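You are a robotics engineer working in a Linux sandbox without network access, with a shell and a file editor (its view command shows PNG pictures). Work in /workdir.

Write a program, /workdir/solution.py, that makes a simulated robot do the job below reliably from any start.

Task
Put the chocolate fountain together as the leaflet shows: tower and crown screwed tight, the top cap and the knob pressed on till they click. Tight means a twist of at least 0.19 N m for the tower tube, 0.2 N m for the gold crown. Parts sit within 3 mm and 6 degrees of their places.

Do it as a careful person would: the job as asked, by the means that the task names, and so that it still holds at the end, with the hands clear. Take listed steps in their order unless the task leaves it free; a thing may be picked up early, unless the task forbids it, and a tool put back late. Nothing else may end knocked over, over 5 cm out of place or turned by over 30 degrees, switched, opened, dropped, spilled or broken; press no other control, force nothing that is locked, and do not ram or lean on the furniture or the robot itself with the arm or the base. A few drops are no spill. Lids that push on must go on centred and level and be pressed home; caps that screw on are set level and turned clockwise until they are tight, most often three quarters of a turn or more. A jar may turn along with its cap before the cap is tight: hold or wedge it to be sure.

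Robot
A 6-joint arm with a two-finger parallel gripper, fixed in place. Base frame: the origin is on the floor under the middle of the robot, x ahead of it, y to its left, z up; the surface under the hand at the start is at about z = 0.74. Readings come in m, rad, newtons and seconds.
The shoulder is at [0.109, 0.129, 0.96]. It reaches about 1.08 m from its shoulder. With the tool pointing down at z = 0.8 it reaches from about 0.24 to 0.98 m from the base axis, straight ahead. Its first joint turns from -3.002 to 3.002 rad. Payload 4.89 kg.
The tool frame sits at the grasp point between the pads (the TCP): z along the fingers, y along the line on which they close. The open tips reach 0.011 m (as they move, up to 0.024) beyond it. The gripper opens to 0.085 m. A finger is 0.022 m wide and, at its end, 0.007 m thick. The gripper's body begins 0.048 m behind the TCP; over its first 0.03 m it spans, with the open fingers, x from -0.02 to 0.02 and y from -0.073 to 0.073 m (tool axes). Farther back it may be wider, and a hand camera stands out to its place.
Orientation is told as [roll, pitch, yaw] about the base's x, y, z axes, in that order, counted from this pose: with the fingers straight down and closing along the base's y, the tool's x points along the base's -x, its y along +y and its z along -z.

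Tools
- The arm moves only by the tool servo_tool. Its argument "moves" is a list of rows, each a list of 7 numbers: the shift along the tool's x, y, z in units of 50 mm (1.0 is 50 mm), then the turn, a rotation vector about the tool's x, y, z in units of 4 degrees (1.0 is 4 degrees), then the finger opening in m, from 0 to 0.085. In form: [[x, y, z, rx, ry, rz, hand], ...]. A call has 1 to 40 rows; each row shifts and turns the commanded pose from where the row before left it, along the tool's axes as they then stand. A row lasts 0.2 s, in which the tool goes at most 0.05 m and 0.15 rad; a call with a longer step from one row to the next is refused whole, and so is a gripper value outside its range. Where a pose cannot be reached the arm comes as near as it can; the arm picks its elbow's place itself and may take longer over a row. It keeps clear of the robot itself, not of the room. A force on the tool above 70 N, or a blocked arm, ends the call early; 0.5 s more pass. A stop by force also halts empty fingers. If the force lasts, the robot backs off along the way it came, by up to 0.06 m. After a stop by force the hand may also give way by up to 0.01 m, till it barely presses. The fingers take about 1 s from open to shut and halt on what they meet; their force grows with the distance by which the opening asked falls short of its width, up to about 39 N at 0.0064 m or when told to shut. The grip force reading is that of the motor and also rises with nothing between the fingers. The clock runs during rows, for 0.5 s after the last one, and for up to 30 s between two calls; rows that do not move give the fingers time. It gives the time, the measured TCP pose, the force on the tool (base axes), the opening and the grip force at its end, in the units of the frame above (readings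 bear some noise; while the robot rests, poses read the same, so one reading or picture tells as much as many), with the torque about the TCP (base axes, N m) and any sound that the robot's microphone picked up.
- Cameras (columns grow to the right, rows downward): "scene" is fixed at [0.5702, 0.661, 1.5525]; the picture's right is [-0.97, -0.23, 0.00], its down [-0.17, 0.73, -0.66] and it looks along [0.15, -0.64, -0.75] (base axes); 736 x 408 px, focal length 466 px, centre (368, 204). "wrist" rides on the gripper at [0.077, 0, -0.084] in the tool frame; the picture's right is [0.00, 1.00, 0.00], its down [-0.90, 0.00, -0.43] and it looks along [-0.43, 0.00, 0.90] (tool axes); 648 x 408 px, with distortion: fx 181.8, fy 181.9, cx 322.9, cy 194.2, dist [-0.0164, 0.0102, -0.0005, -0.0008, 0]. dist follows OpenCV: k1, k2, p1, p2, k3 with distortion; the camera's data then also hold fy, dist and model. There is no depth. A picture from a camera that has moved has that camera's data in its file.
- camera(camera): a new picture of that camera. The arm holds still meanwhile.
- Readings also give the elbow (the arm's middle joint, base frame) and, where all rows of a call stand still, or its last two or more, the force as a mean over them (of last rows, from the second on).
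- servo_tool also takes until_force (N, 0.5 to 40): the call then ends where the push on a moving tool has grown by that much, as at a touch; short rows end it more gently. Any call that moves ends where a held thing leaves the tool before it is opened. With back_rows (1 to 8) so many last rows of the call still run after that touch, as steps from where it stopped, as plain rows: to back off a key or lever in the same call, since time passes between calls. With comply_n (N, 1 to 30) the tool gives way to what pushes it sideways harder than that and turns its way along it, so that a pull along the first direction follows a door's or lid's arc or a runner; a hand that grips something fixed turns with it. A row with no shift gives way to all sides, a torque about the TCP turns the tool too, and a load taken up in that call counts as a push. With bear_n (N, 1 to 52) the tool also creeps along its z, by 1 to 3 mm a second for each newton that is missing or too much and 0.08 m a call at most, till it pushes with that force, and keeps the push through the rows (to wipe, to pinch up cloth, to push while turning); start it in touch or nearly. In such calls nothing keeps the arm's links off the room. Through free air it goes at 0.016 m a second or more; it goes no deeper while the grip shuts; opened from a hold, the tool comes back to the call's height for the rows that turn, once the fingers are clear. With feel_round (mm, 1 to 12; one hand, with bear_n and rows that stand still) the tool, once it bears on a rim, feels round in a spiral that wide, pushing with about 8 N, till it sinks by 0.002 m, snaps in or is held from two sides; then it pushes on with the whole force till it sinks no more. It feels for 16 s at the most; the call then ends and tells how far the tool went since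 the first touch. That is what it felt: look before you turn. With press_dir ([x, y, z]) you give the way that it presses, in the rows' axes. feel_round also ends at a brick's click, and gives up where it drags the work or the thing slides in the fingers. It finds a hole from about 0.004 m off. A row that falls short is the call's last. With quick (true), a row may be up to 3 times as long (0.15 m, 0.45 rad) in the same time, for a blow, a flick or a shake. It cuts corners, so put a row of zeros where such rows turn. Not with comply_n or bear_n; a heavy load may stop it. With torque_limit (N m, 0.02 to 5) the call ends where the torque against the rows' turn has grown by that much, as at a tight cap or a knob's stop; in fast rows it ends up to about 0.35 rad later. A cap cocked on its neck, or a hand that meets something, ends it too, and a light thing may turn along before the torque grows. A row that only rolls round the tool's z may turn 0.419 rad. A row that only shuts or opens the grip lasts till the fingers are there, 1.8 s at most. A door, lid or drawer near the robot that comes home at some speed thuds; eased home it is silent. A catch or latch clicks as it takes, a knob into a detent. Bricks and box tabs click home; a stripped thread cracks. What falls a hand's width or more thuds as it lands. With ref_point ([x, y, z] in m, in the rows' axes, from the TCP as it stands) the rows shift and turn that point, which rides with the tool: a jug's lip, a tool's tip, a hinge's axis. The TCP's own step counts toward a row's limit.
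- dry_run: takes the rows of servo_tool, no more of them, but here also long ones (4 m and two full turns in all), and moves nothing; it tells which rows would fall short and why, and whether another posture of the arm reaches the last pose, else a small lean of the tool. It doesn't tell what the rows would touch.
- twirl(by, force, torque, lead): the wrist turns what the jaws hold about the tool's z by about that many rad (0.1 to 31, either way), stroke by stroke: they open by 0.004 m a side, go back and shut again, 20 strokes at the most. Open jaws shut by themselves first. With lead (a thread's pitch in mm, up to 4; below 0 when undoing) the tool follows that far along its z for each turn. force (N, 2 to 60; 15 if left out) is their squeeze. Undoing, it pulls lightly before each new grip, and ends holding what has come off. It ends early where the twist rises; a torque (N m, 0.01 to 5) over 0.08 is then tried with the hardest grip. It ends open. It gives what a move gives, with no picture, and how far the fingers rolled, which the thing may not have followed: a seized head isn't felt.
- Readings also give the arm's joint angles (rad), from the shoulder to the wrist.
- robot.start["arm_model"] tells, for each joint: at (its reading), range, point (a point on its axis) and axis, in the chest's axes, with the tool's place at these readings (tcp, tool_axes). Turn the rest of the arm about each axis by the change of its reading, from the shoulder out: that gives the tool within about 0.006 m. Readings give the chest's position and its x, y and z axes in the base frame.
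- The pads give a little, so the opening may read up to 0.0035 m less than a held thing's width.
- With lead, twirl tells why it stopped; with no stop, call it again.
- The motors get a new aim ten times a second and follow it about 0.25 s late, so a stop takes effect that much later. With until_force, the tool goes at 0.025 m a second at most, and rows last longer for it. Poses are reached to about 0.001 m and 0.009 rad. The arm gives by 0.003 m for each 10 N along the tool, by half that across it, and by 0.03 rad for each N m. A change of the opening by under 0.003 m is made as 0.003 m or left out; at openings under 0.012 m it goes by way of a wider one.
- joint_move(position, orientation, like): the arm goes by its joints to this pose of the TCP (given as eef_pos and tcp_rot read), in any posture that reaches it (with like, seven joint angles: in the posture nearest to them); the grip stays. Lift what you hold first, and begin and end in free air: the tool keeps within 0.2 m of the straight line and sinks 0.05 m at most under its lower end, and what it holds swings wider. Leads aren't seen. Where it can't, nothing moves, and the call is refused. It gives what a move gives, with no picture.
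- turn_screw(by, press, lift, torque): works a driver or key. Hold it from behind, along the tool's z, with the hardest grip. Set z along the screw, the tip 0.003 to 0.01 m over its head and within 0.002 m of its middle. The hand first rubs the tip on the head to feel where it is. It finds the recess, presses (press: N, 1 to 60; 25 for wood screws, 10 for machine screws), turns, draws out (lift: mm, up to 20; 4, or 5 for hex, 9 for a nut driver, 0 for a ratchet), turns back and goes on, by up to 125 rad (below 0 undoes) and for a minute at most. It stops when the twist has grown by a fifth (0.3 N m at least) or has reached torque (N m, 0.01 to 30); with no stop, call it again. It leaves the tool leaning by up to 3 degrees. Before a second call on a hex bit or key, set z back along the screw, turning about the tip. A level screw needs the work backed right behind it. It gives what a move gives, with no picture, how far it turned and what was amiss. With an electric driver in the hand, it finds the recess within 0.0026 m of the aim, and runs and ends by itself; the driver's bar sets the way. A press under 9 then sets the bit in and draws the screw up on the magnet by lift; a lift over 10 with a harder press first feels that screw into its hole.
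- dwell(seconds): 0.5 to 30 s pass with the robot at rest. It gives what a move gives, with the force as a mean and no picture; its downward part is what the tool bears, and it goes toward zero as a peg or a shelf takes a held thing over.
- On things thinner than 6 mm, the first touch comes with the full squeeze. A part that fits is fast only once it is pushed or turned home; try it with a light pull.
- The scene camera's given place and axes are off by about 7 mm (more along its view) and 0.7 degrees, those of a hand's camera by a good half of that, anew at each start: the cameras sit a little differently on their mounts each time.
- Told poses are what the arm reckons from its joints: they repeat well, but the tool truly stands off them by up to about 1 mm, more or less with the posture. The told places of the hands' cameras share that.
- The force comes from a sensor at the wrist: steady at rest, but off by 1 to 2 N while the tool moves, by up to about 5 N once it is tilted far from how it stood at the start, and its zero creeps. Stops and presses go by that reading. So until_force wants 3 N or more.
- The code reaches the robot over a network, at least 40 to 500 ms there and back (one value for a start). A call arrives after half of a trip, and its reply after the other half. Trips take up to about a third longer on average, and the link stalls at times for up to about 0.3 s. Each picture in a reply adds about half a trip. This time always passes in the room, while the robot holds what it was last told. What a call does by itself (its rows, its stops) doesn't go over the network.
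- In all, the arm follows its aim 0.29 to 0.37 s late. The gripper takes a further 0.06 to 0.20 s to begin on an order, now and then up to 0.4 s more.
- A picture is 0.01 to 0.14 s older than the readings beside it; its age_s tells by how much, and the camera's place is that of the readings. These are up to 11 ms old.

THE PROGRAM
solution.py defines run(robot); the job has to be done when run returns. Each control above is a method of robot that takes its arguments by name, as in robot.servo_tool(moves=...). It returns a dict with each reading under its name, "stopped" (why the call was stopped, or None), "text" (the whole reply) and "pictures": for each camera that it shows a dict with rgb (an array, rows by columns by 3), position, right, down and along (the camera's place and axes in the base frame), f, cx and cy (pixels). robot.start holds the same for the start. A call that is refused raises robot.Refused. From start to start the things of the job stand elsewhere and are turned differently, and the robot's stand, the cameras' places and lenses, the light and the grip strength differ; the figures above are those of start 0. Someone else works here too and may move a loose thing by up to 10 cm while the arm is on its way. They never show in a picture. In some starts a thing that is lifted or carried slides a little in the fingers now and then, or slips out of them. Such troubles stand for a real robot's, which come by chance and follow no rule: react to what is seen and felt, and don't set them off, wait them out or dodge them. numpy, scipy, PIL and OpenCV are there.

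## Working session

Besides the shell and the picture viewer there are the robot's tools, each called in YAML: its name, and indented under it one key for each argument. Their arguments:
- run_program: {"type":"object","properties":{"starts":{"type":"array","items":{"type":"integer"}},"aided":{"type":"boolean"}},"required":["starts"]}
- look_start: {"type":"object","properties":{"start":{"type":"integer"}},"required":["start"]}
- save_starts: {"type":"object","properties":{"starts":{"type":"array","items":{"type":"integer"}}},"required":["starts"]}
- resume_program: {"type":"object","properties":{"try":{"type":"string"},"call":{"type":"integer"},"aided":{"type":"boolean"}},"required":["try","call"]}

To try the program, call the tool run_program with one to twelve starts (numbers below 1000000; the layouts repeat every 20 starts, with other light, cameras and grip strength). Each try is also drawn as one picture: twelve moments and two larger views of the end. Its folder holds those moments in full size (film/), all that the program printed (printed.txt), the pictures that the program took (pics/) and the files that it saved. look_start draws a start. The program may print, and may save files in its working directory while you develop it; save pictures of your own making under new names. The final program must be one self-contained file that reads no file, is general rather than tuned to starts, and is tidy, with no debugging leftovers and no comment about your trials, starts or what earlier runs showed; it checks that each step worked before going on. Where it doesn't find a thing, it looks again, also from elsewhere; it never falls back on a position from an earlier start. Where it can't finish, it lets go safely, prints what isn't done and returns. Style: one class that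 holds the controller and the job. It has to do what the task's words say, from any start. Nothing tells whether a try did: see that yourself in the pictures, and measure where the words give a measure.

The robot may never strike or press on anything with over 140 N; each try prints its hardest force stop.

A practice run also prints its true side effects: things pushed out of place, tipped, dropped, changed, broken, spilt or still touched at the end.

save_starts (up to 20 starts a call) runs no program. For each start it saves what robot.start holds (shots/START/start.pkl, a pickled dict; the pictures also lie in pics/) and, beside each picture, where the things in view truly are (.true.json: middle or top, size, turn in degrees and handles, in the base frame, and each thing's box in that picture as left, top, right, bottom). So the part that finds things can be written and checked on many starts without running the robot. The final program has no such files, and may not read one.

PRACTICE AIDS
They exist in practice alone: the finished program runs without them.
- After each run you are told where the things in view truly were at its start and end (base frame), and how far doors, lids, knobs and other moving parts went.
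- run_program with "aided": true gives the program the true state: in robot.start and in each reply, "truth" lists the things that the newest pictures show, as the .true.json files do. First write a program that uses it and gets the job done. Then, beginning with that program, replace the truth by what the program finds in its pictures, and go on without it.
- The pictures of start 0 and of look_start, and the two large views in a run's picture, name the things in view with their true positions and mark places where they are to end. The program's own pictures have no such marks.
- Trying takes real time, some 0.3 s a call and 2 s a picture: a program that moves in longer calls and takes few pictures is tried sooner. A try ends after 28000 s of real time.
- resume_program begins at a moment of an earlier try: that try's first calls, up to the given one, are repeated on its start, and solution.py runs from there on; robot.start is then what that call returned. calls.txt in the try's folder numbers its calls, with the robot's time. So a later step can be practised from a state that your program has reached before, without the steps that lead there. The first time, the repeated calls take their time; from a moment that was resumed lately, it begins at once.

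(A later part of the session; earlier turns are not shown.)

View /tmp/v/a.png

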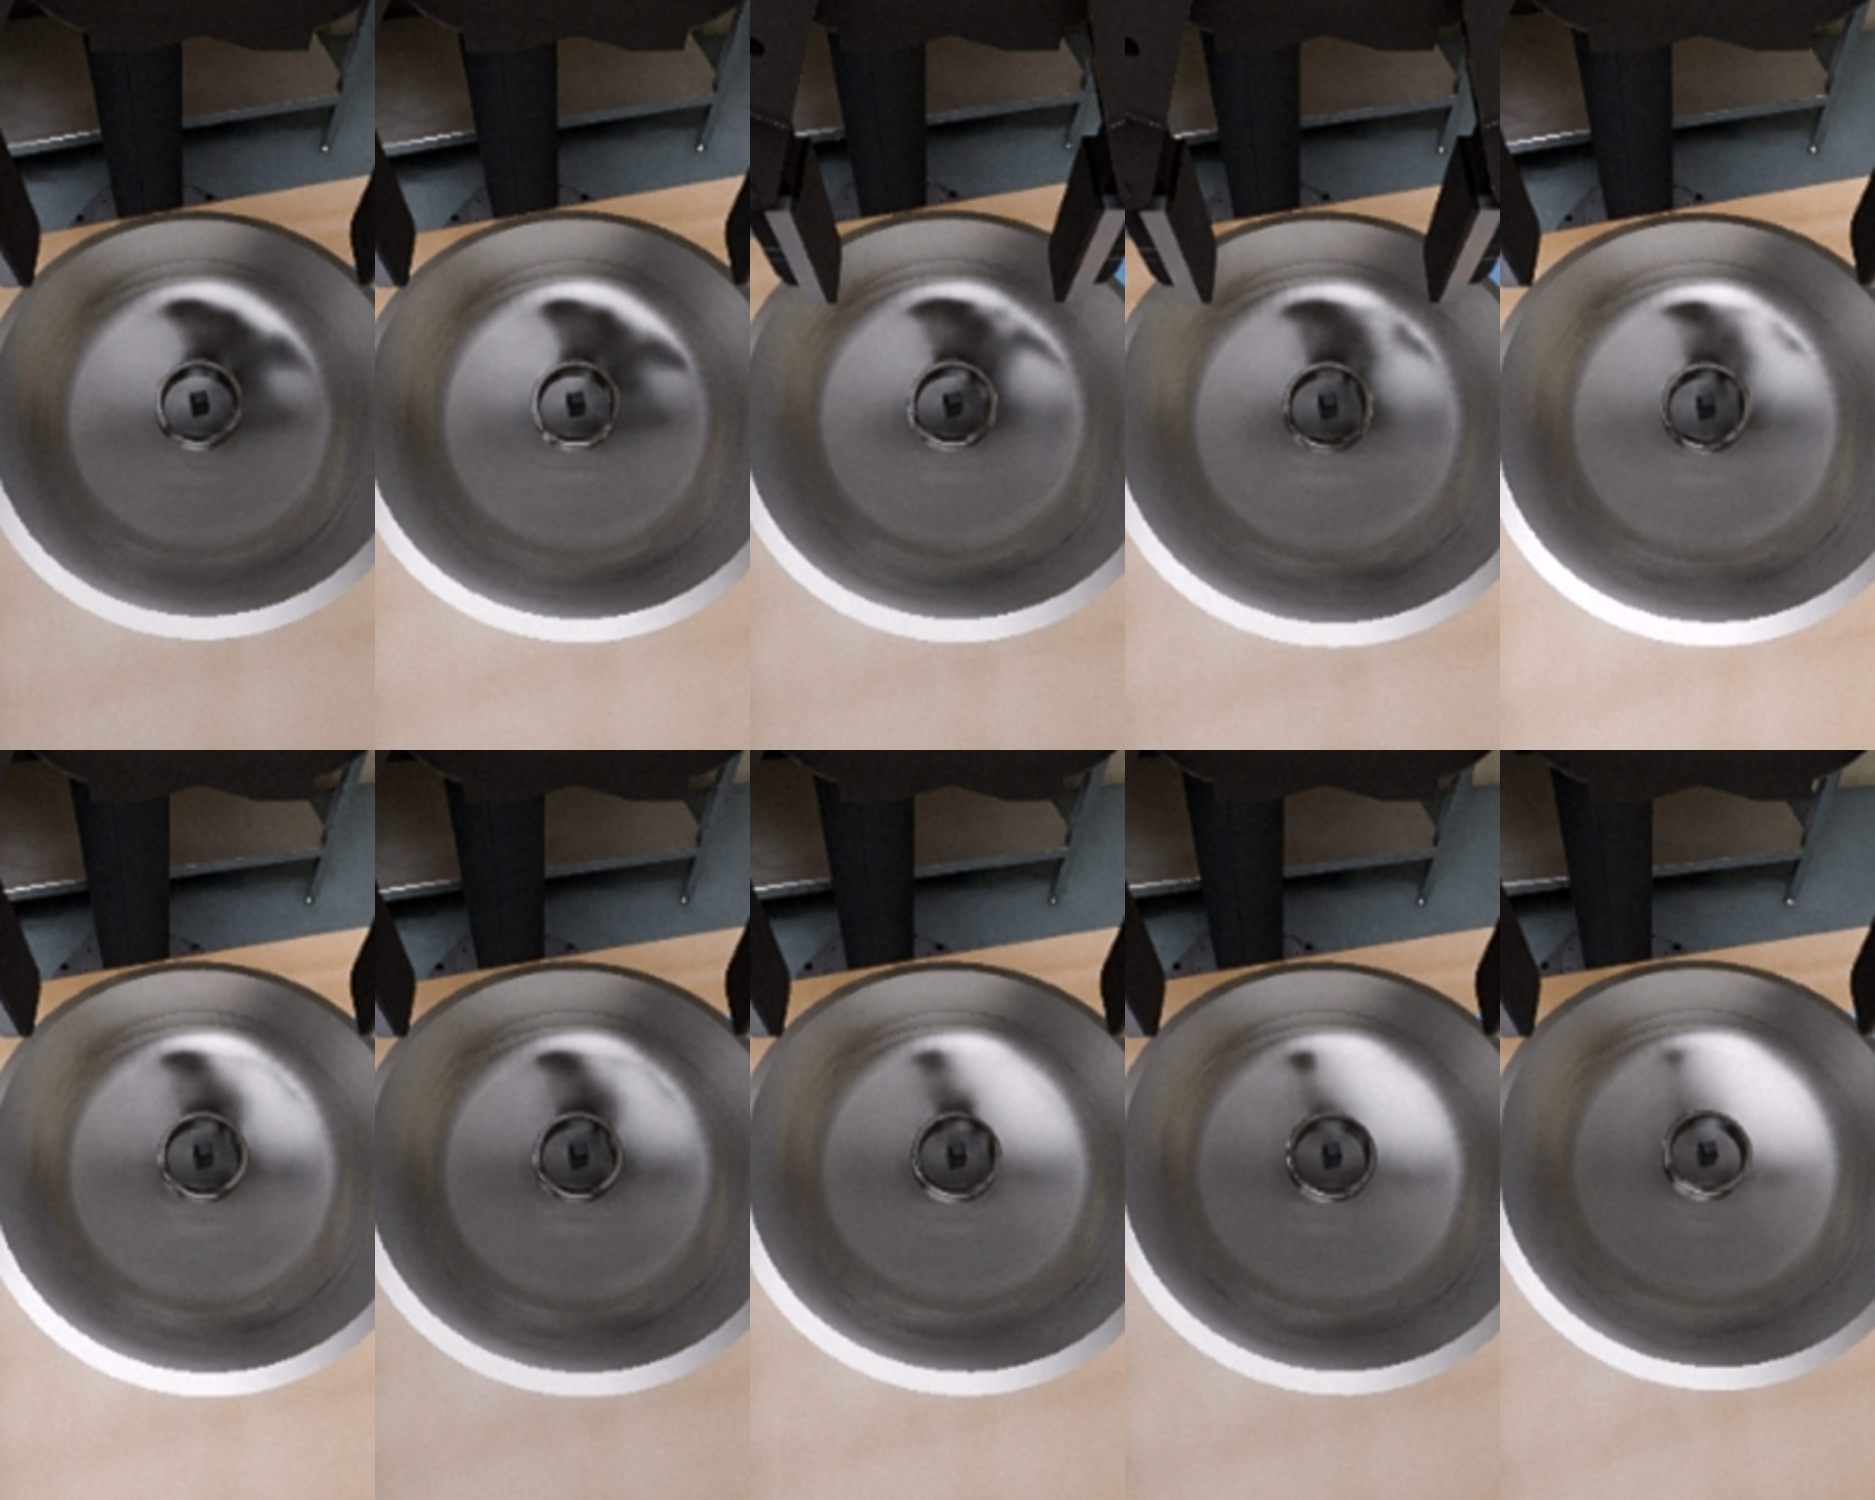

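```bash
cd /workdir; cat > dev/lib.py <<'E'
import numpy as np, os, pickle, time, cv2
from scipy.spatial.transform import Rotation as Rot
R0=np.diag([-1.,1,-1]); UP=np.array([0,0,1.])
def rot(ax,deg): return Rot.from_euler(ax,deg,degrees=True).as_matrix()
BASE=np.array([0.06,0,0.96]); L1,L2,D4,D5,D6=0.425,0.392,0.134,0.1,0.242
def fk(q):
    e=np.array([np.cos(q[0]),np.sin(q[0]),0]); n=np.array([-e[1],e[0],0])
    d=lambda a:np.sin(a)*e+np.cos(a)*UP
    ph=q[1]+q[2]-q[3]; u=np.cos(ph)*e-np.sin(ph)*UP; w=-d(ph)
    z=np.sin(q[4])*w+np.cos(q[4])*n; x=np.cos(q[5])*-u+np.sin(q[5])*np.cross(z,-u)
    return BASE+L1*d(q[1])+L2*d(q[1]+q[2])+D4*n+D5*u+D6*z, np.array([x,np.cross(z,x),z]).T
def ik(p,R):
    z=R[:,2]; W=p-D6*z-BASE; q1=np.arctan2(W[1],W[0])-np.arcsin(D4/np.hypot(W[0],W[1]))
    e=np.array([np.cos(q1),np.sin(q1),0]); n=np.array([-e[1],e[0],0])
    q5=np.arccos(z@n); ph=np.arctan2(-z@e,-z[2]); u=np.cos(ph)*e-np.sin(ph)*UP
    V=W-D5*u; a,b=V@e,V[2]; c=(a*a+b*b-L1**2-L2**2)/(2*L1*L2)
    if abs(c)>1: return None
    q3=np.arccos(c); q2=np.arctan2(a,b)-np.arctan2(L2*np.sin(q3),L1+L2*c)
    q6=np.arctan2(R[:,0]@np.cross(z,-u),R[:,0]@-u)
    return np.array([q1,q2,q3,q2+q3-ph,q5,q6])
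class C:
    def __init__(s,robot):
        s.r=robot; s.truth=[]; s.up(robot.start); s.g=float(min(0.085,robot.start['gripper_width'])); s.sync(); s.quiet=False
    def sync(s): s.p=s.mp.copy(); s.R=s.mR.copy()
    def up(s,o):
        s.o=o; s.mp=np.array(o['eef_pos']); s.mR=Rot.from_euler('xyz',o['tcp_rot']).as_matrix()@R0
        if 'truth' in o and o['truth']: s.truth=o['truth']
    def show(s,tag=''):
        o=s.o; extra=[l for l in o['text'].split('\n') if l.split(':')[0] not in ('time_s','eef_pos','tcp_rot','contact_force','torque','gripper_width','gripper_force','joint angles','elbow','chest position','chest axes',"joints allow a turn about the tool's z of")]
        print(tag,'t',o['time_s'],'p',o['eef_pos'],'err',np.round((s.mp-s.p)*1e3,1),np.round(Rot.from_matrix(s.mR@s.R.T).as_rotvec()*1e3),'F',o['contact_force'],'T',o['torque'],'w',o['gripper_width'],o['gripper_force'],'|',extra,flush=True)
    def path(s,poses,tag='',tail=1,**k):
        for i in range(0,len(poses),38):
            rows=[]
            for p,R in poses[i:i+38]:
                rows.append(list(s.R.T@(p-s.p)/0.05)+list(Rot.from_matrix(s.R.T@R).as_rotvec()/np.radians(4))+[s.g]); s.p,s.R=p,R
            rows+=[[0]*6+[s.g]]*tail
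            o=s.r.servo_tool(moves=[[float(x) for x in r] for r in rows],**k); s.up(o); s.show(tag)
            if o['stopped'] or 'out of reach' in o['text'] or 'bear_n' in k or 'comply_n' in k: s.sync(); break
        return o
    def go(s,p=None,R=None,g=None,v=0.04,w=0.14,tail=1,**k):
        if g is not None: s.g=g
        if R is None: R=s.R
        if p is None: p=s.p
        p=np.array(p,float); rv=Rot.from_matrix(s.R.T@R).as_rotvec()
        n=int(max(1,np.ceil(np.linalg.norm(p-s.p)/v),np.ceil(np.linalg.norm(rv)/w)))
        return s.path([(s.p+(p-s.p)*i/n,s.R@Rot.from_rotvec(rv*i/n).as_matrix()) for i in range(1,n+1)],'go %s'%np.round(p,4),tail,**k)
    def jgo(s,p,R,g=None):
        if g is not None: s.g=g
        q0=ik(s.p,s.R); q1=ik(np.array(p,float),R)
        n=int(np.ceil(max(np.abs(q1-q0).sum()/0.13,np.abs(q1-q0)[:3].sum()/0.045,1)))
        return s.path([fk(q0+(q1-q0)*i/n) for i in range(1,n+1)],'jgo %s'%np.round(p,4))
    def fine(s,p,R,n=2):
        s.go(p,R)
        for i in range(n):
            if np.linalg.norm(s.mp-p)<0.0003 and Rot.from_matrix(s.mR.T@R).magnitude()<0.003: break
            s.go(s.p+p-s.mp,R@s.mR.T@s.R)
    def grip(s,g):
        s.g=g; return s.path([(s.p,s.R)],'grip %.3f'%g)
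    def call(s,name,**k):
        o=getattr(s.r,name)(**k); s.up(o); s.show(name); s.sync(); return o
    def shot(s,name,cam='wrist'):
        o=s.r.camera(camera=cam); pic=o['pictures'][cam]
        if 'truth' in o and o['truth']: s.truth=o['truth']
        cv2.imwrite(name+'.png',pic['rgb'][:,:,::-1])
        pickle.dump(dict(pic=pic,p=s.mp,R=s.mR,truth=o.get('truth'),w=s.o['gripper_width']),open(name+'.pkl','wb'))
        return pic
    def T(s,name):
        return [t for t in s.truth if t['name']==name]
E
python3 - <<'E'
import sys; sys.path.insert(0,'dev')
from lib import *
for s in range(0,20,3):
    d=pickle.load(open(f'shots/{s}/start.pkl','rb')); m=d['arm_model']; q=np.delete(m['at'],2)
    p,R=fk(q); print(np.round(p-d['eef_pos'],4),np.round(Rot.from_matrix(R.T@np.array(m['tool_axes']).T).as_rotvec(),4),np.round(ik(p,R)-q,5), m['range']==pickle.load(open(f'shots/0/start.pkl','rb'))['arm_model']['range'])
E
cat > solution.py <<'E'
import sys; sys.path.insert(0,'/workdir/dev')
from lib import *
def run(robot):
    c=C(robot)
    b=c.T('fountain base')[0]; Rz=rot('z',b['yaw']+90); B=np.array(b['centre']);B[2]=0
    W=lambda v:B+Rz@np.array(v)
    T={t['name']:t for t in c.truth}
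    c.go(W([0.0,0,1.05]),Rz@R0)
    k=0
    for yaw,pit,z in ((0,0,0.93),(-90,0,0.93),(-160,0,0.93),(80,0,0.93),(0,-25,0.89),(0,25,0.90)):
        c.jgo(W([0.03,0,z]),Rz@rot('z',yaw)@rot('y',pit)@R0); c.shot('cal%d'%k); k+=1
    c.go(W([0.03,0,0.82]),Rz@rot('y',-15)@R0); c.shot('boss0')
    c.go(W([0.03,0,0.83]),Rz@rot('z',60)@R0); c.shot('boss1')
    c.go(W([0.03,0,1.0]),Rz@R0)
    c.go(W([-0.1,0,0.9]),Rz@R0,g=0.06)
    c.go(W([-0.095,0,0.80]),Rz@rot('y',-20)@R0); c.shot('pin0')
    c.go(W([-0.115,0,0.80]),Rz@rot('z',30)@rot('y',-10)@R0); c.shot('pin1')
    c.go(W([-0.1,0,1.0]),Rz@R0,g=0.085)
    A=np.array(T['auger']['centre']);A[2]=0
    c.go(A+[0,0,1.0],Rz@R0)
    c.go(A+[0,0,0.925],Rz@rot('y',-45)@R0); c.shot('aug0')
    c.go(A+[0,0,0.87],Rz@rot('y',-50)@R0); c.shot('aug1')
    c.go(A+[0,0,0.83],Rz@rot('y',-50)@R0); c.shot('aug2')
    c.go(A+[0,0,1.0],Rz@rot('y',-50)@R0)
    A=np.array(T['tower tube']['centre']);A[2]=0
    c.go(A+[0,0,1.0],Rz@R0)
    c.go(A+[0,0,0.92],Rz@rot('y',-20)@R0); c.shot('tube0')
    c.go(A+[0,0,0.92],Rz@rot('y',-55)@R0); c.shot('tube1')
    c.go(A+[0,0,0.87],Rz@rot('y',-55)@R0); c.shot('tube2')
    c.go(A+[0,0,1.0],Rz@rot('y',-55)@R0)
E
```

```text
[0.     0.     0.0001] [0.     0.0001 0.0001] [ 0. -0.  0. -0.  0.  0.] True
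[ 0.0001 -0.0002  0.0002] [-0.0001  0.0002 -0.0002] [-0. -0.  0. -0.  0. -0.] True
[ 0.      0.0001 -0.0001] [-0.0001 -0.0002  0.    ] [ 0. -0.  0.  0.  0.  0.] True
[ 0.0001  0.0001 -0.0001] [-0.     -0.0001  0.0001] [ 0. -0. -0. -0.  0.  0.] True
[-0.0002 -0.      0.0001] [-0.      0.     -0.0001] [ 0. -0.  0.  0.  0. -0.] True
[-0.0003 -0.0001  0.0001] [ 0. -0.  0.] [ 0. -0.  0. -0.  0.  0.] True
[-0. -0.  0.] [-0.0001  0.0001  0.0001] [0. 0. 0. 0. 0. 0.] True
```

run_program:
  starts: [12]
  aided: true

```text
start 12: the program ran to its end; ended at 67 s after 40 calls; force stops 0; side effects: none; picture: runs/008_start12/film.png
truly, at the start (base frame, m): fountain base middle [0.743, -0.085, 0.789], turned -92.0 degrees; auger middle [0.849, 0.093, 0.837], turned -85.0 degrees; pierced guard ring middle [0.778, 0.088, 0.761], turned -85.0 degrees; large fountain tier middle [0.854, 0.3, 0.762], turned 107.0 degrees; black spacer middle [0.706, 0.121, 0.759], turned 87.0 degrees; middle fountain tier middle [0.838, -0.364, 0.765], turned -91.0 degrees; black spacer middle [0.67, -0.428, 0.755], turned 43.0 degrees; small fountain tier middle [0.708, 0.221, 0.765], turned -47.0 degrees; tower tube middle [0.852, -0.263, 0.834], turned -91.0 degrees; gold crown middle [0.916, -0.242, 0.758], turned -12.0 degrees; white top cap middle [0.731, -0.327, 0.761], turned -91.0 degrees; red knob middle [0.864, -0.452, 0.749], turned -1.0 degrees
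truly, at the end (base frame, m): fountain base middle [0.743, -0.085, 0.789], turned -92.0 degrees; auger middle [0.849, 0.093, 0.837], turned -85.0 degrees; pierced guard ring middle [0.778, 0.088, 0.761], turned -85.0 degrees; large fountain tier middle [0.854, 0.3, 0.762], turned 107.0 degrees; black spacer middle [0.706, 0.121, 0.759], turned 87.0 degrees; middle fountain tier middle [0.838, -0.364, 0.765], turned -91.0 degrees; black spacer middle [0.67, -0.428, 0.755], turned 43.0 degrees; small fountain tier middle [0.708, 0.221, 0.765], turned -47.0 degrees; tower tube middle [0.852, -0.263, 0.834], turned -91.0 degrees; gold crown middle [0.916, -0.242, 0.758], turned -12.0 degrees; white top cap middle [0.731, -0.327, 0.761], turned -91.0 degrees; red knob middle [0.864, -0.452, 0.749], turned -1.0 degrees; blue peg board middle [0.791, -0.323, 0.752], turned -91.0 degrees; fountain leaflet middle [1.082, -0.053, 0.873], turned -94.0 degrees
 -0.03, 0.0] w 0.0852 0.1 | []
go [ 0.773 -0.086  0.83 ] t 36.8 p [0.7727, -0.0856, 0.8299] err [-0.3  0.4 -0.1] [-2. -3. -3.] F [-0.2, -0.9, -0.4] T [0.13, -0.05, 0.0] w 0.0852 0.0 | []
go [ 0.773 -0.086  1.   ] t 39.6 p [0.7727, -0.0858, 0.9995] err [-0.3  0.2 -0.5] [-3.  2. -3.] F [-0.6, -0.6, -0.3] T [0.1, -0.09, 0.01] w 0.0852 0.1 | []
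go [ 0.6431 -0.0815  0.9   ] t 41.5 p [0.6432, -0.0811, 0.8994] err [ 0.1  0.4 -0.6] [-3.  2. -3.] F [-0.3, -0.4, 0.0] T [0.08, -0.04, 0.01] w 0.0605 0.0 | []
go [ 0.6481 -0.0817  0.8   ] t 43.0 p [0.6477, -0.0814, 0.7997] err [-0.4  0.3 -0.3] [-3.  2. -4.] F [-0.4, 0.0, -0.7] T [0.02, -0.07, 0.0] w 0.0605 0.1 | []
go [ 0.6281 -0.081   0.8   ] t 45.0 p [0.6276, -0.0808, 0.8] err [-0.5  0.2  0. ] [-1. -2. -0.] F [-0.1, -0.5, -0.5] T [0.1, -0.02, 0.0] w 0.0605 0.1 | []
go [ 0.6431 -0.0815  1.    ] t 47.4 p [0.6423, -0.0808, 0.9996] err [-0.8  0.7 -0.4] [-5. -2. -4.] F [0.2, -0.4, -0.4] T [0.07, 0.02, -0.01] w 0.0852 0.0 | []
go [0.849 0.093 1.   ] t 49.7 p [0.849, 0.093, 0.9995] err [ 0.  -0.  -0.5] [-5. -2. -4.] F [-0.1, -0.9, 0.1] T [0.14, -0.01, 0.0] w 0.0852 0.1 | []
go [0.849 0.093 0.925] t 51.9 p [0.8491, 0.0929, 0.9245] err [ 0.1 -0.1 -0.5] [-4. -1. -2.] F [0.5, 0.5, -0.4] T [0.0, 0.06, -0.06] w 0.0852 0.1 | []
go [0.849 0.093 0.87 ] t 53.5 p [0.8492, 0.0924, 0.8693] err [ 0.2 -0.6 -0.7] [ 0.  2. -2.] F [0.4, 0.9, -0.6] T [-0.02, 0.01, -0.11] w 0.0852 0.1 | []
go [0.849 0.093 0.83 ] t 55.1 p [0.8492, 0.0928, 0.8292] err [ 0.2 -0.2 -0.8] [ 0.  2. -2.] F [1.4, 1.0, -0.2] T [-0.03, 0.15, -0.12] w 0.0852 0.1 | []
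go [0.849 0.093 1.   ] t 57.3 p [0.8483, 0.0924, 0.9991] err [-0.7 -0.6 -0.9] [ 0.  4. -2.] F [0.3, 0.8, -1.3] T [-0.02, -0.06, -0.12] w 0.0852 0.0 | []
go [ 0.852 -0.263  1.   ] t 60.1 p [0.8507, -0.2634, 1.0002] err [-1.3 -0.4  0.2] [ 2. -2. -0.] F [0.1, -0.4, -0.2] T [0.07, 0.01, 0.01] w 0.0852 0.1 | []
go [ 0.852 -0.263  0.92 ] t 61.7 p [0.8509, -0.2625, 0.9202] err [-1.1  0.5  0.2] [-4.  0.  1.] F [-0.4, 0.3, -0.1] T [-0.02, -0.06, 0.0] w 0.0852 0.0 | []
go [ 0.852 -0.263  0.92 ] t 63.8 p [0.8511, -0.2632, 0.9202] err [-0.9 -0.2  0.2] [-0. -0. -0.] F [0.8, 1.2, -0.7] T [-0.03, 0.03, -0.16] w 0.0852 0.1 | []
go [ 0.852 -0.263  0.87 ] t 65.4 p [0.851, -0.2633, 0.87] err [-1.  -0.3  0. ] [1. 2. 2.] F [1.1, 1.2, -1.1] T [-0.03, 0.01, -0.15] w 0.0852 0.0 | []
go [ 0.852 -0.263  1.   ] t 67.3 p [0.8511, -0.263, 0.9997] err [-0.9  0.  -0.3] [1. 2. 2.] F [0.7, 1.8, -1.1] T [-0.08, -0.02, -0.23] w 0.0852 0.0 | []
```

```bash
cd /workdir; d=$(ls -d runs/* | tail -1); head -12 $d/printed.txt | cut -c1-200; python3 -c "
import cv2,numpy as np
n=['boss0','boss1','pin0','pin1','aug0','aug1','aug2','tube0','tube1','tube2']
ims=[cv2.resize(cv2.rotate(cv2.imread(f'$d/{k}.png')[0:320,250:400],cv2.ROTATE_180),None,fx=2.2,fy=2.2,interpolation=cv2.INTER_CUBIC) for k in n]
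cv2.imwrite('/tmp/v/a.png',np.vstack([np.hstack(ims[i:i+5]) for i in (0,5)]))
"
```

```text
go [ 0.743 -0.085  1.05 ] t 2.3 p [0.7426, -0.0845, 1.05] err [-0.4  0.5  0. ] [-4.  0. -0.] F [-0.4, -0.4, -0.6] T [0.05, -0.07, 0.0] w 0.0852 0.0 | []
jgo [ 0.773 -0.086  0.93 ] t 4.5 p [0.7724, -0.0868, 0.9297] err [-0.6 -0.8 -0.3] [-4. -1. -0.] F [-0.1, -0.4, -0.4] T [0.06, -0.01, 0.0] w 0.0852 0.1 | []
jgo [ 0.773 -0.086  0.93 ] t 8.2 p [0.7727, -0.0867, 0.9299] err [-0.3 -0.7 -0.1] [-2. -2.  2.] F [-0.4, -0.6, -0.6] T [0.09, -0.06, -0.01] w 0.0852 0.1 | []
jgo [ 0.773 -0.086  0.93 ] t 11.3 p [0.7728, -0.0866, 0.9298] err [-0.2 -0.6 -0.2] [-1.  2.  1.] F [-0.4, -1.1, -0.3] T [0.18, -0.07, 0.01] w 0.0852 0.2 | []
jgo [ 0.773 -0.086  0.93 ] t 19.0 p [0.7729, -0.0863, 0.9297] err [-0.1 -0.3 -0.3] [-0. -2.  2.] F [-0.5, -0.5, -0.9] T [0.08, -0.09, 0.01] w 0.0852 0.0 | []
jgo [ 0.773 -0.086  0.89 ] t 24.6 p [0.7725, -0.0866, 0.89] err [-0.5 -0.6 -0. ] [-2. -5. -3.] F [-0.1, 0.7, -0.6] T [-0.05, -0.03, -0.05] w 0.0852 0.1 | []
jgo [ 0.773 -0.086  0.9  ] t 31.9 p [0.7725, -0.0861, 0.8998] err [-0.5 -0.1 -0.2] [-2. -3. -4.] F [-0.1, -1.1, -0.6] T [0.13, 0.02, -0.06] w 0.0852 0.1 | []
go [ 0.773 -0.086  0.82 ] t 34.1 p [0.7732, -0.0861, 0.8201] err [ 0.2 -0.1  0.1] [ 3. -0. -4.] F [0.0, -0.1, -0.9] T [0.04, -0.03, 0.0] w 0.0852 0.1 | []
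go [ 0.773 -0.086  0.83 ] t 36.8 p [0.7727, -0.0856, 0.8299] err [-0.3  0.4 -0.1] [-2. -3. -3.] F [-0.2, -0.9, -0.4] T [0.13, -0.05, 0.0] w 0.0852 0.0 | []
go [ 0.773 -0.086  1.   ] t 39.6 p [0.7727, -0.0858, 0.9995] err [-0.3  0.2 -0.5] [-3.  2. -3.] F [-0.6, -0.6, -0.3] T [0.1, -0.09, 0.01] w 0.0852 0.1 | []
go [ 0.6431 -0.0815  0.9   ] t 41.5 p [0.6432, -0.0811, 0.8994] err [ 0.1  0.4 -0.6] [-3.  2. -3.] F [-0.3, -0.4, 0.0] T [0.08, -0.04, 0.01] w 0.0605 0.0 | []
go [ 0.6481 -0.0817  0.8   ] t 43.0 p [0.6477, -0.0814, 0.7997] err [-0.4  0.3 -0.3] [-3.  2. -4.] F [-0.4, 0.0, -0.7] T [0.02, -0.07, 0.0] w 0.0605 0.1 | []
```

View /tmp/v/a.png

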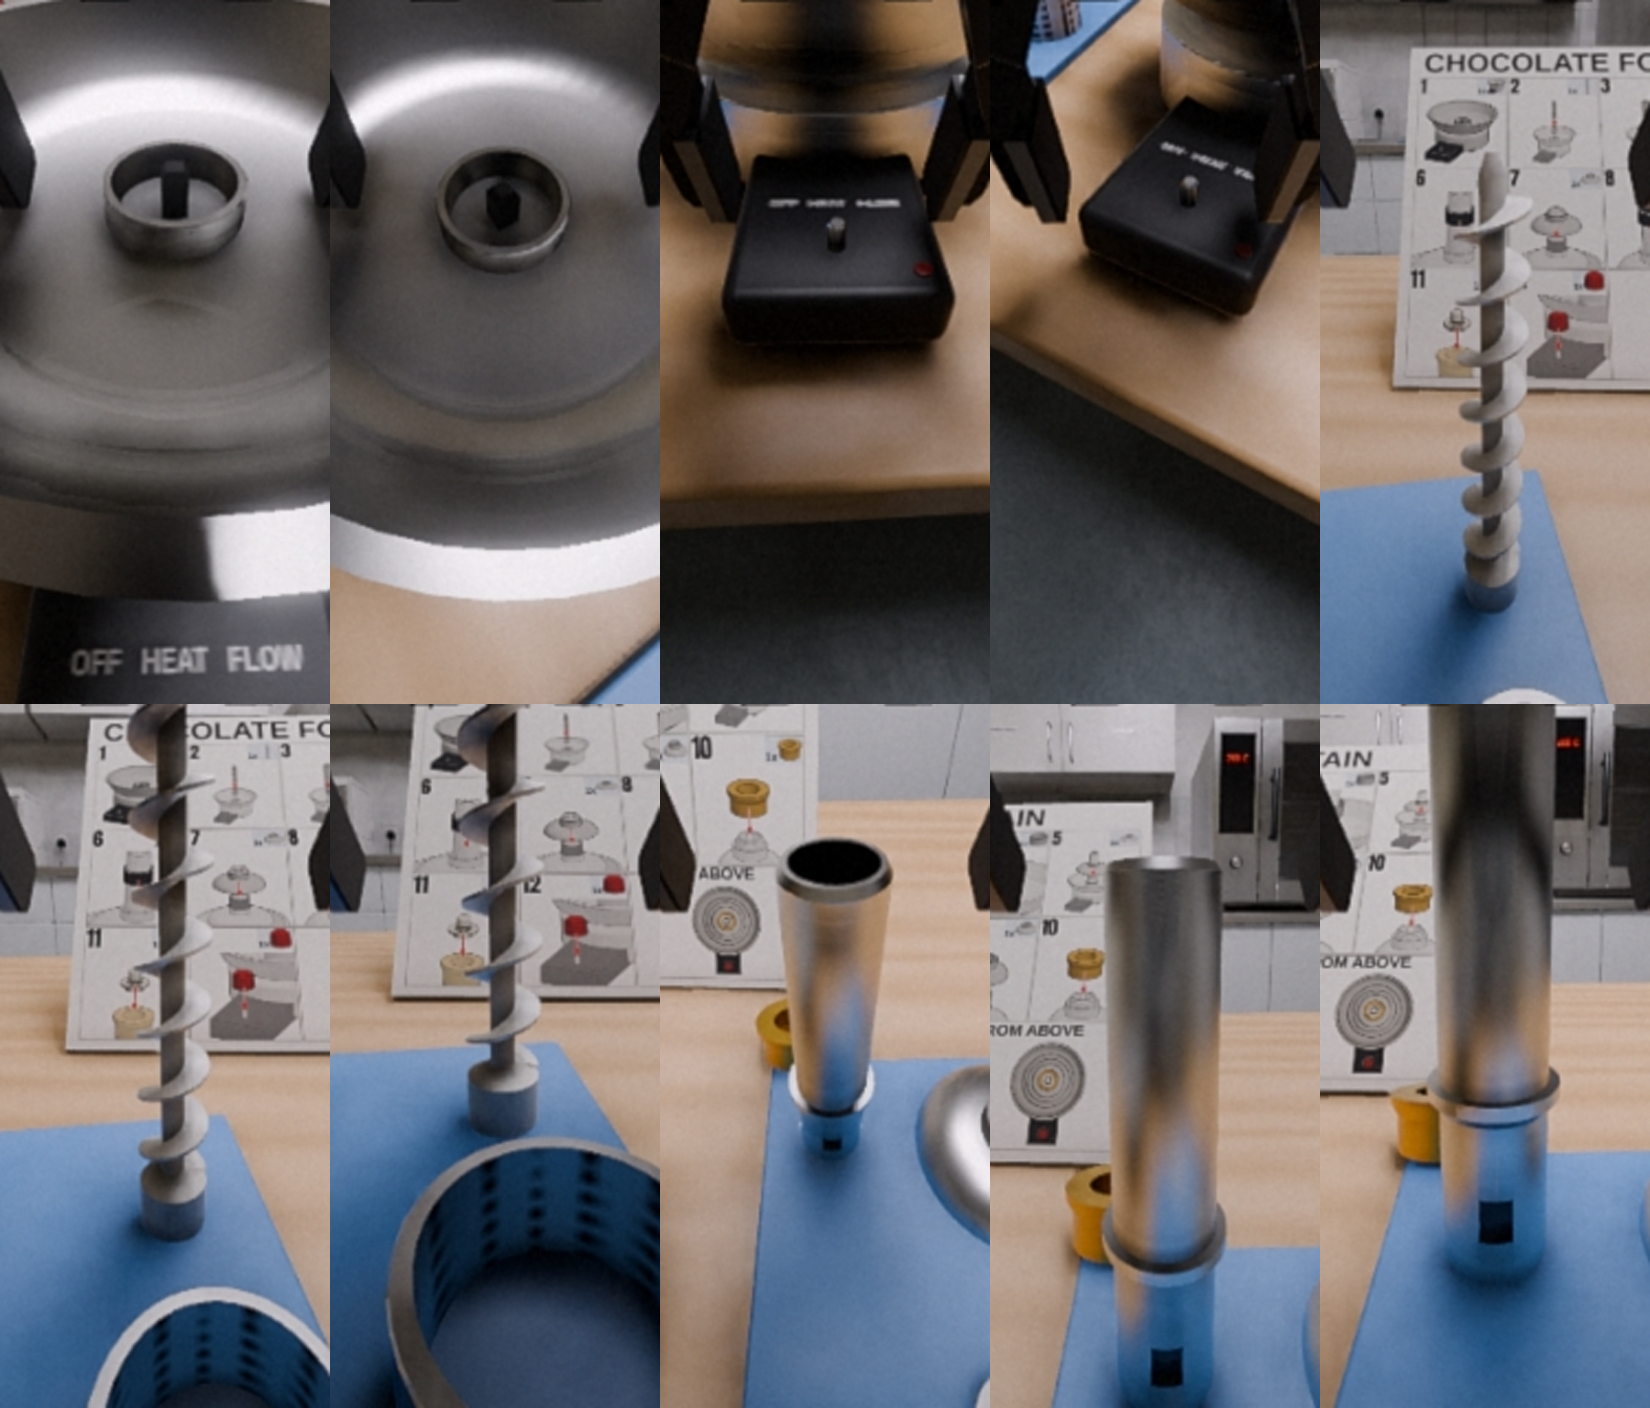

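```bash
cd /workdir; cat > dev/vis.py <<'E'
import numpy as np, pickle, cv2
from scipy.spatial.transform import Rotation as Rot
from scipy.optimize import least_squares
def load(f):
    D=pickle.load(open(f,'rb')); p=D['pic']; v=dict(p); v['R0']=Rot.from_matrix(np.array([p['right'],p['down'],p['along']]).T).as_matrix(); v['p0']=np.array(p['position']); v['tp']=D['p']; v['tR']=D['R']; v['w']=D['w']; v['truth']=D['truth']
    v['dist']=np.array(p.get('dist',np.zeros(5)),float); v['fy']=p.get('fy',p['f']); return v
def pose(v,m): return v['p0']+v['R0']@m[:3], v['R0']@Rot.from_rotvec(m[3:6]).as_matrix()
def proj(v,P,m=np.zeros(6)):
    p,R=pose(v,m); Q=(P-p)@R; x=Q[...,0]/Q[...,2]; y=Q[...,1]/Q[...,2]; k1,k2,p1,p2,k3=v['dist']; r=x*x+y*y; a=1+r*(k1+r*(k2+r*k3))
    return np.stack([v['f']*(x*a+2*p1*x*y+p2*(r+2*x*x))+v['cx'],v['fy']*(y*a+p1*(r+2*y*y)+2*p2*x*y)+v['cy']],-1)
def rays(v,uv,m=np.zeros(6)):
    K=np.array([[v['f'],0,v['cx']],[0,v['fy'],v['cy']],[0,0,1]])
    n=cv2.undistortPointsIter(np.asarray(uv,float).reshape(-1,1,2),K,v['dist'],None,None,(3,30,1e-9)).reshape(-1,2); p,R=pose(v,m)
    d=np.c_[n,np.ones(len(n))]@R.T; return p,d/np.linalg.norm(d,axis=1)[:,None]
def warp(v,P,m=np.zeros(6),interp=cv2.INTER_CUBIC):
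    uv=proj(v,P,m).astype('f4'); return cv2.remap(np.ascontiguousarray(v['rgb'][:,:,::-1]),uv[...,0],uv[...,1],interp)
def ba(V,verbose=True):
    sift=cv2.SIFT_create(contrastThreshold=0.015); F=[]
    for v in V:
        g=cv2.resize(cv2.cvtColor(v['rgb'],cv2.COLOR_RGB2GRAY),None,fx=1,fy=1); k,d=sift.detectAndCompute(g,None); F.append((np.array([a.pt for a in k])-0.25,d))
    pairs=[]
    for i in range(len(V)):
        for j in range(i):
            M=[a for a,b in cv2.BFMatcher().knnMatch(F[i][1],F[j][1],k=2) if a.distance<0.7*b.distance]
            if len(M)<5: continue
            a=F[i][0][[x.queryIdx for x in M]]; b=F[j][0][[x.trainIdx for x in M]]
            ok=np.linalg.norm(a-b,axis=1)>3
            if ok.sum()>3 and np.linalg.norm(V[i]['p0']-V[j]['p0'])>0.02: pairs.append((i,j,a[ok],b[ok]))
    def res(m):
        out=[]
        for i,j,a,b in pairs:
            p,d=rays(V[i],a,m); q,e=rays(V[j],b,m); t=(q-p)/np.linalg.norm(q-p)
            n1=np.cross(t,d); n2=np.cross(t,e); out.append((n1*e).sum(1)/np.sqrt((n1**2).sum(1)+(n2**2).sum(1))*182)
        return np.concatenate(out)
    m=np.zeros(6)
    for s in (2,0.7,0.3): r=least_squares(res,m,loss='cauchy',f_scale=s,x_scale=0.003); m=r.x
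    e=res(m)
    if verbose: print('n',len(e),'inl',(abs(e)<0.5).sum(),'med',np.median(abs(e)),'mount',np.round(m*1e3,2),'sd',np.round(np.sqrt(np.diag(np.linalg.inv(r.jac.T@r.jac)))*0.3e3,2))
    return m
E
cat > /tmp/c.py <<'E'
import sys; sys.path.insert(0,'dev')
from vis import *
import glob
V=[load(f) for f in sorted(glob.glob('runs/008_start12/*.pkl'))]
m=ba(V)
ba([load(f) for f in sorted(glob.glob('runs/008_start12/cal*.pkl'))])
np.save('/tmp/m8.npy',m)
V=[load(f) for f in sorted(glob.glob('runs/008_start12/cal*.pkl'))]
x,y=np.meshgrid(np.arange(-0.11,0.11,0.0004),np.arange(-0.11,0.11,0.0004))
ims=[]
for v in V:
    im=warp(v,np.stack([0.773+x,-0.086+y,0*x+0.838],-1),m); cv2.circle(im,(275,275),int(0.0925/0.0004),(0,0,255),1); ims.append(im)
cv2.imwrite('/tmp/v/a.png',np.vstack([np.hstack(ims[:3]),np.hstack(ims[3:])]))
E
python3 /tmp/c.py
```

```text
n 3886 inl 1393 med 11.638029763187559 mount [ 1.71  1.2  -2.76  3.14 -4.43  7.66] sd [0.17 0.28 0.12 0.59 0.45 0.23]
n 451 inl 113 med 13.968124932035611 mount [ 3.74 -6.11 14.93  2.04 -8.29  4.45] sd [0.21 0.48 1.02 1.07 1.04 2.13]
```

View /tmp/v/a.png

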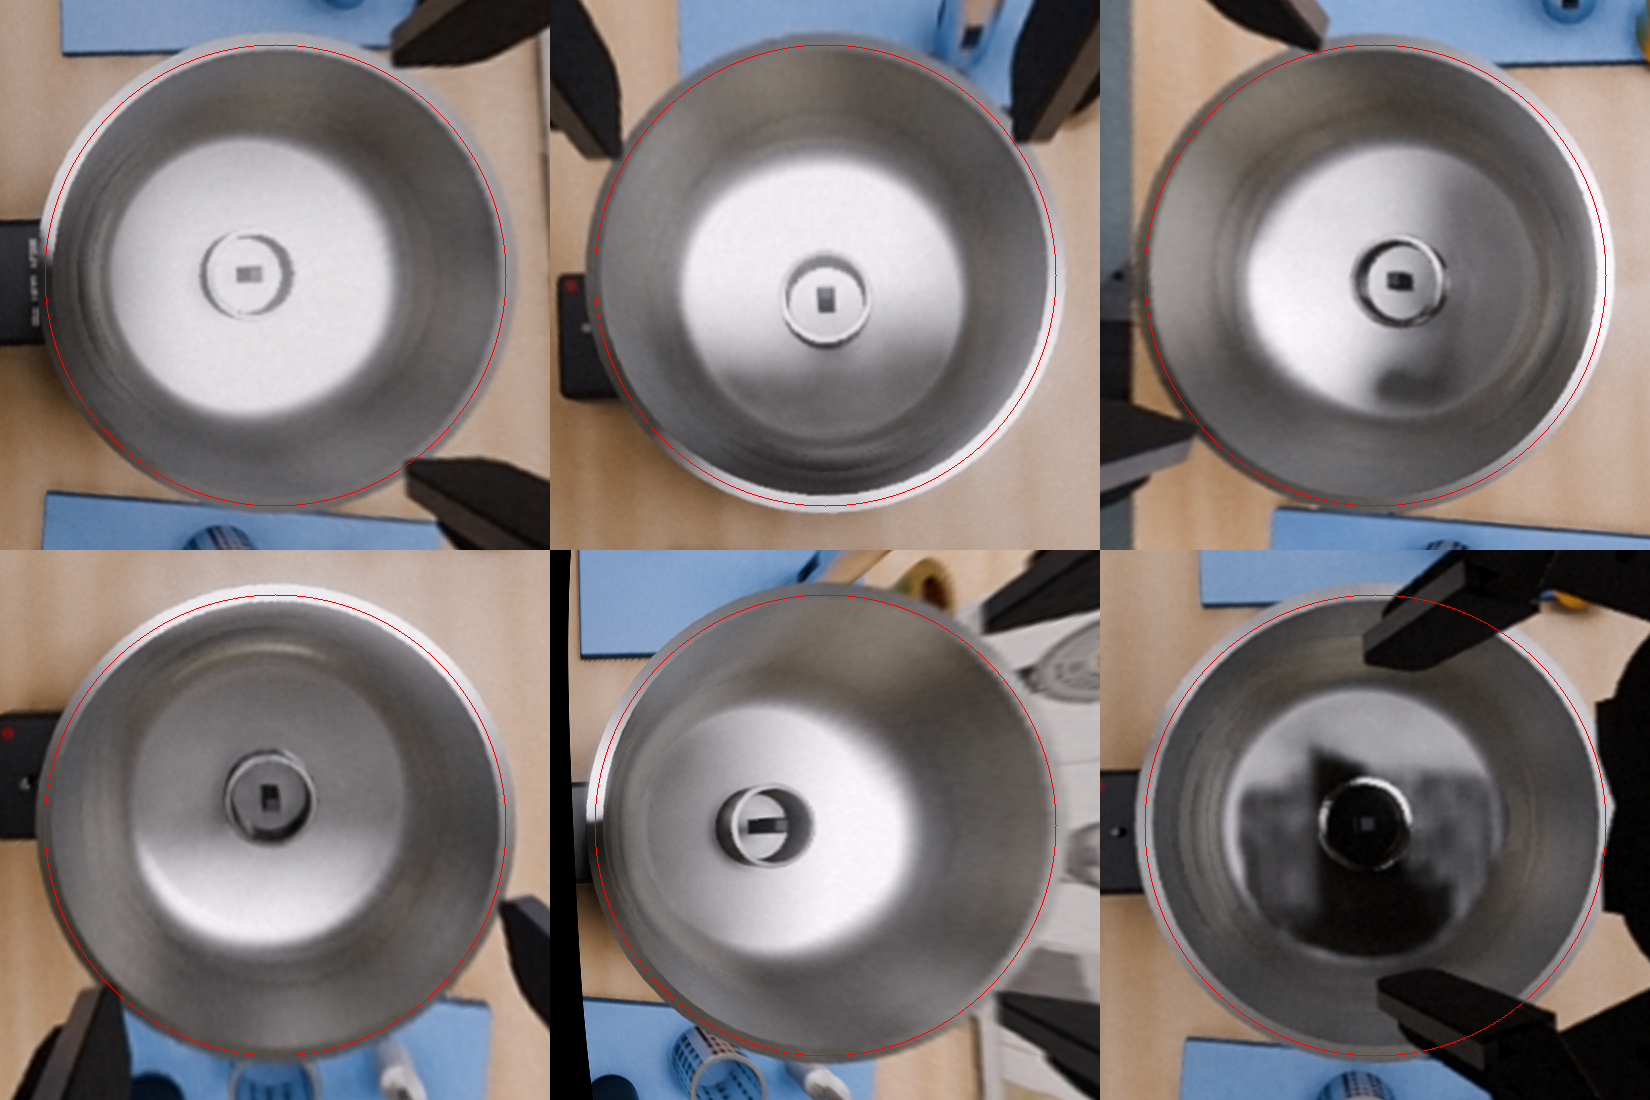

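```bash
cd /workdir; cat >> dev/vis.py <<'E'
def smooth(v):
    if 'sm' not in v: v['sm']=cv2.GaussianBlur(v['rgb'].astype('f4'),(0,0),0.6)
    return v['sm']
def circle(c,r,n=72,axis=(0,0,1.)):
    a=np.array(axis,float); a/=np.linalg.norm(a); e=np.cross(a,[0.3,0.9,0.1]); e/=np.linalg.norm(e); f=np.cross(a,e); t=np.arange(n)*2*np.pi/n
    return c+r*(np.cos(t)[:,None]*e+np.sin(t)[:,None]*f), -np.sin(t)[:,None]*e+np.cos(t)[:,None]*f
def edges(v,uv,nr,reach):
    s=np.arange(-reach-0.5,reach+0.51,0.25); tg=np.c_[-nr[:,1],nr[:,0]]; pr=0
    for k in (-1,0,1):
        Q=(uv[:,None]+s[None,:,None]*nr[:,None]+k*tg[:,None]).astype('f4'); pr=pr+cv2.remap(smooth(v),Q[...,0],Q[...,1],cv2.INTER_CUBIC,borderMode=cv2.BORDER_REPLICATE)/3
    g=np.linalg.norm(pr[:,4:]-pr[:,:-4],axis=2); s=s[2:-2]
    pk=(g[:,1:-1]>=g[:,:-2])&(g[:,1:-1]>=g[:,2:]); sc=np.where(pk,np.sqrt(g[:,1:-1])*np.exp(-0.5*(s[1:-1]/reach)**2*2),0); i=sc.argmax(1)+1; r=np.arange(len(g))
    a,b,c=g[r,i-1],g[r,i],g[r,i+1]; d=s[i]+0.125*(a-c)/np.minimum(a-2*b+c,-1e-6)
    ok=(sc.max(1)>0)&(uv[:,0]>3)&(uv[:,1]>3)&(uv[:,0]<v['rgb'].shape[1]-4)&(uv[:,1]<v['rgb'].shape[0]-4)
    return np.where(ok,d,0),np.where(ok,np.clip((b-4)/20,0,1),0)
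def fit(model,x,V,reaches=(3,2,1.5,1.2,1.2),prior=None,verbose=True):
    x=np.array(x,float); x0=x.copy()
    for reach in reaches:
        obs=[]
        for v in V:
            P,T,m=model(x,v); uv=proj(v,P,m); t=proj(v,P+1e-4*T,m)-uv; nr=np.c_[t[:,1],-t[:,0]]/np.linalg.norm(t,axis=1)[:,None]
            d,w=edges(v,uv,nr,reach); obs.append((uv+d[:,None]*nr,nr,np.sqrt(w)))
        def res(x):
            o=[]
            for v,(q,nr,w) in zip(V,obs):
                P,T,m=model(x,v); o.append(((proj(v,P,m)-q)*nr).sum(1)*w)
            if prior is not None: o.append((x-x0)/prior*0.1)
            return np.concatenate(o)
        r=least_squares(res,x,loss='cauchy',f_scale=reach/5,x_scale=0.001); x=r.x
    e=res(x); W=np.concatenate([o[2] for o in obs])
    if verbose: print('med',np.round(np.median(abs(e[:len(W)][W>0.7])),3),'n',(W>0.7).sum(),'/',len(W),'x',np.round(x*1e3,2))
    return x
def draw(model,x,V,size=80,k=5,cols=4,out='/tmp/v/a.png'):
    ims=[]
    for v in V:
        P,T,m=model(x,v); uv=proj(v,P,m); c=np.round((uv.max(0)+uv.min(0))/2)-size/2
        im=cv2.warpAffine(np.ascontiguousarray(v['rgb'][:,:,::-1]),np.array([[k,0,-k*c[0]],[0,k,-k*c[1]]],float),(int(size*k),int(size*k)),flags=cv2.INTER_CUBIC)
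        for q in (uv-c)*k: cv2.circle(im,(int(round(q[0]*16)),int(round(q[1]*16))),16,(0,0,255),-1,cv2.LINE_AA,4)
        ims.append(im)
    while len(ims)%cols: ims.append(ims[0]*0)
    im=np.vstack([np.hstack(ims[i:i+cols]) for i in range(0,len(ims),cols)])
    if out: cv2.imwrite(out,im)
    return im
def cat(*L): return np.vstack([l[0] for l in L]),np.vstack([l[1] for l in L])
E
cat > /tmp/c.py <<'E'
import sys; sys.path.insert(0,'dev')
from vis import *
import glob
m=np.load('/tmp/m8.npy')
V=[load(f) for f in sorted(glob.glob('runs/008_start12/cal*.pkl'))]
def rim(x,v): return *cat(circle(x[6:9],x[9],120),circle(x[6:9]+[0,0,x[11]],x[10],120)),x[:6]
x=fit(rim,np.r_[m,0.773,-0.086,0.838,0.096,0.089,0],V)
x=fit(rim,np.r_[m*0,0.773,-0.086,0.838,0.096,0.089,0],V,(4,4,3,3,2,1.5,1.2,1.2))
x4=fit(rim,x,V[:4]+[V[4]])
m=x[:6]; np.save('/tmp/m8b.npy',m)
V=[load(f) for f in sorted(glob.glob('runs/008_start12/boss*.pkl'))]+V
def boss(x,v): return *cat(circle(x[:3],x[3],40),circle(x[:3],x[4],40)),m
y=fit(boss,[x[6],x[7],0.797,0.020,0.017],V,(4,3,2,1.2,1,1,1))
draw(boss,y,V,90,4)
E
python3 /tmp/c.py
```

```text
med 0.129 n 1149 / 1440 x [ 1.8600e+00  6.1000e-01 -2.5700e+00  1.5900e+00 -4.3200e+00  7.4200e+00
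  7.7287e+02 -8.6790e+01  8.3822e+02  9.5800e+01  8.9040e+01  2.7000e-01]
med 0.127 n 1148 / 1440 x [ 1.8400e+00  6.0000e-01 -2.5600e+00  1.5800e+00 -4.2700e+00  7.4400e+00
  7.7287e+02 -8.6790e+01  8.3822e+02  9.5790e+01  8.9030e+01  2.6000e-01]
med 0.126 n 972 / 1200 x [ 1.7900e+00  1.3000e-01 -2.3200e+00  2.2000e-01 -4.1500e+00  8.2800e+00
  7.7289e+02 -8.6780e+01  8.3784e+02  9.5820e+01  8.9080e+01  3.2000e-01]
med 0.343 n 350 / 640 x [772.32 -87.11 800.33  20.01  18.22]
```

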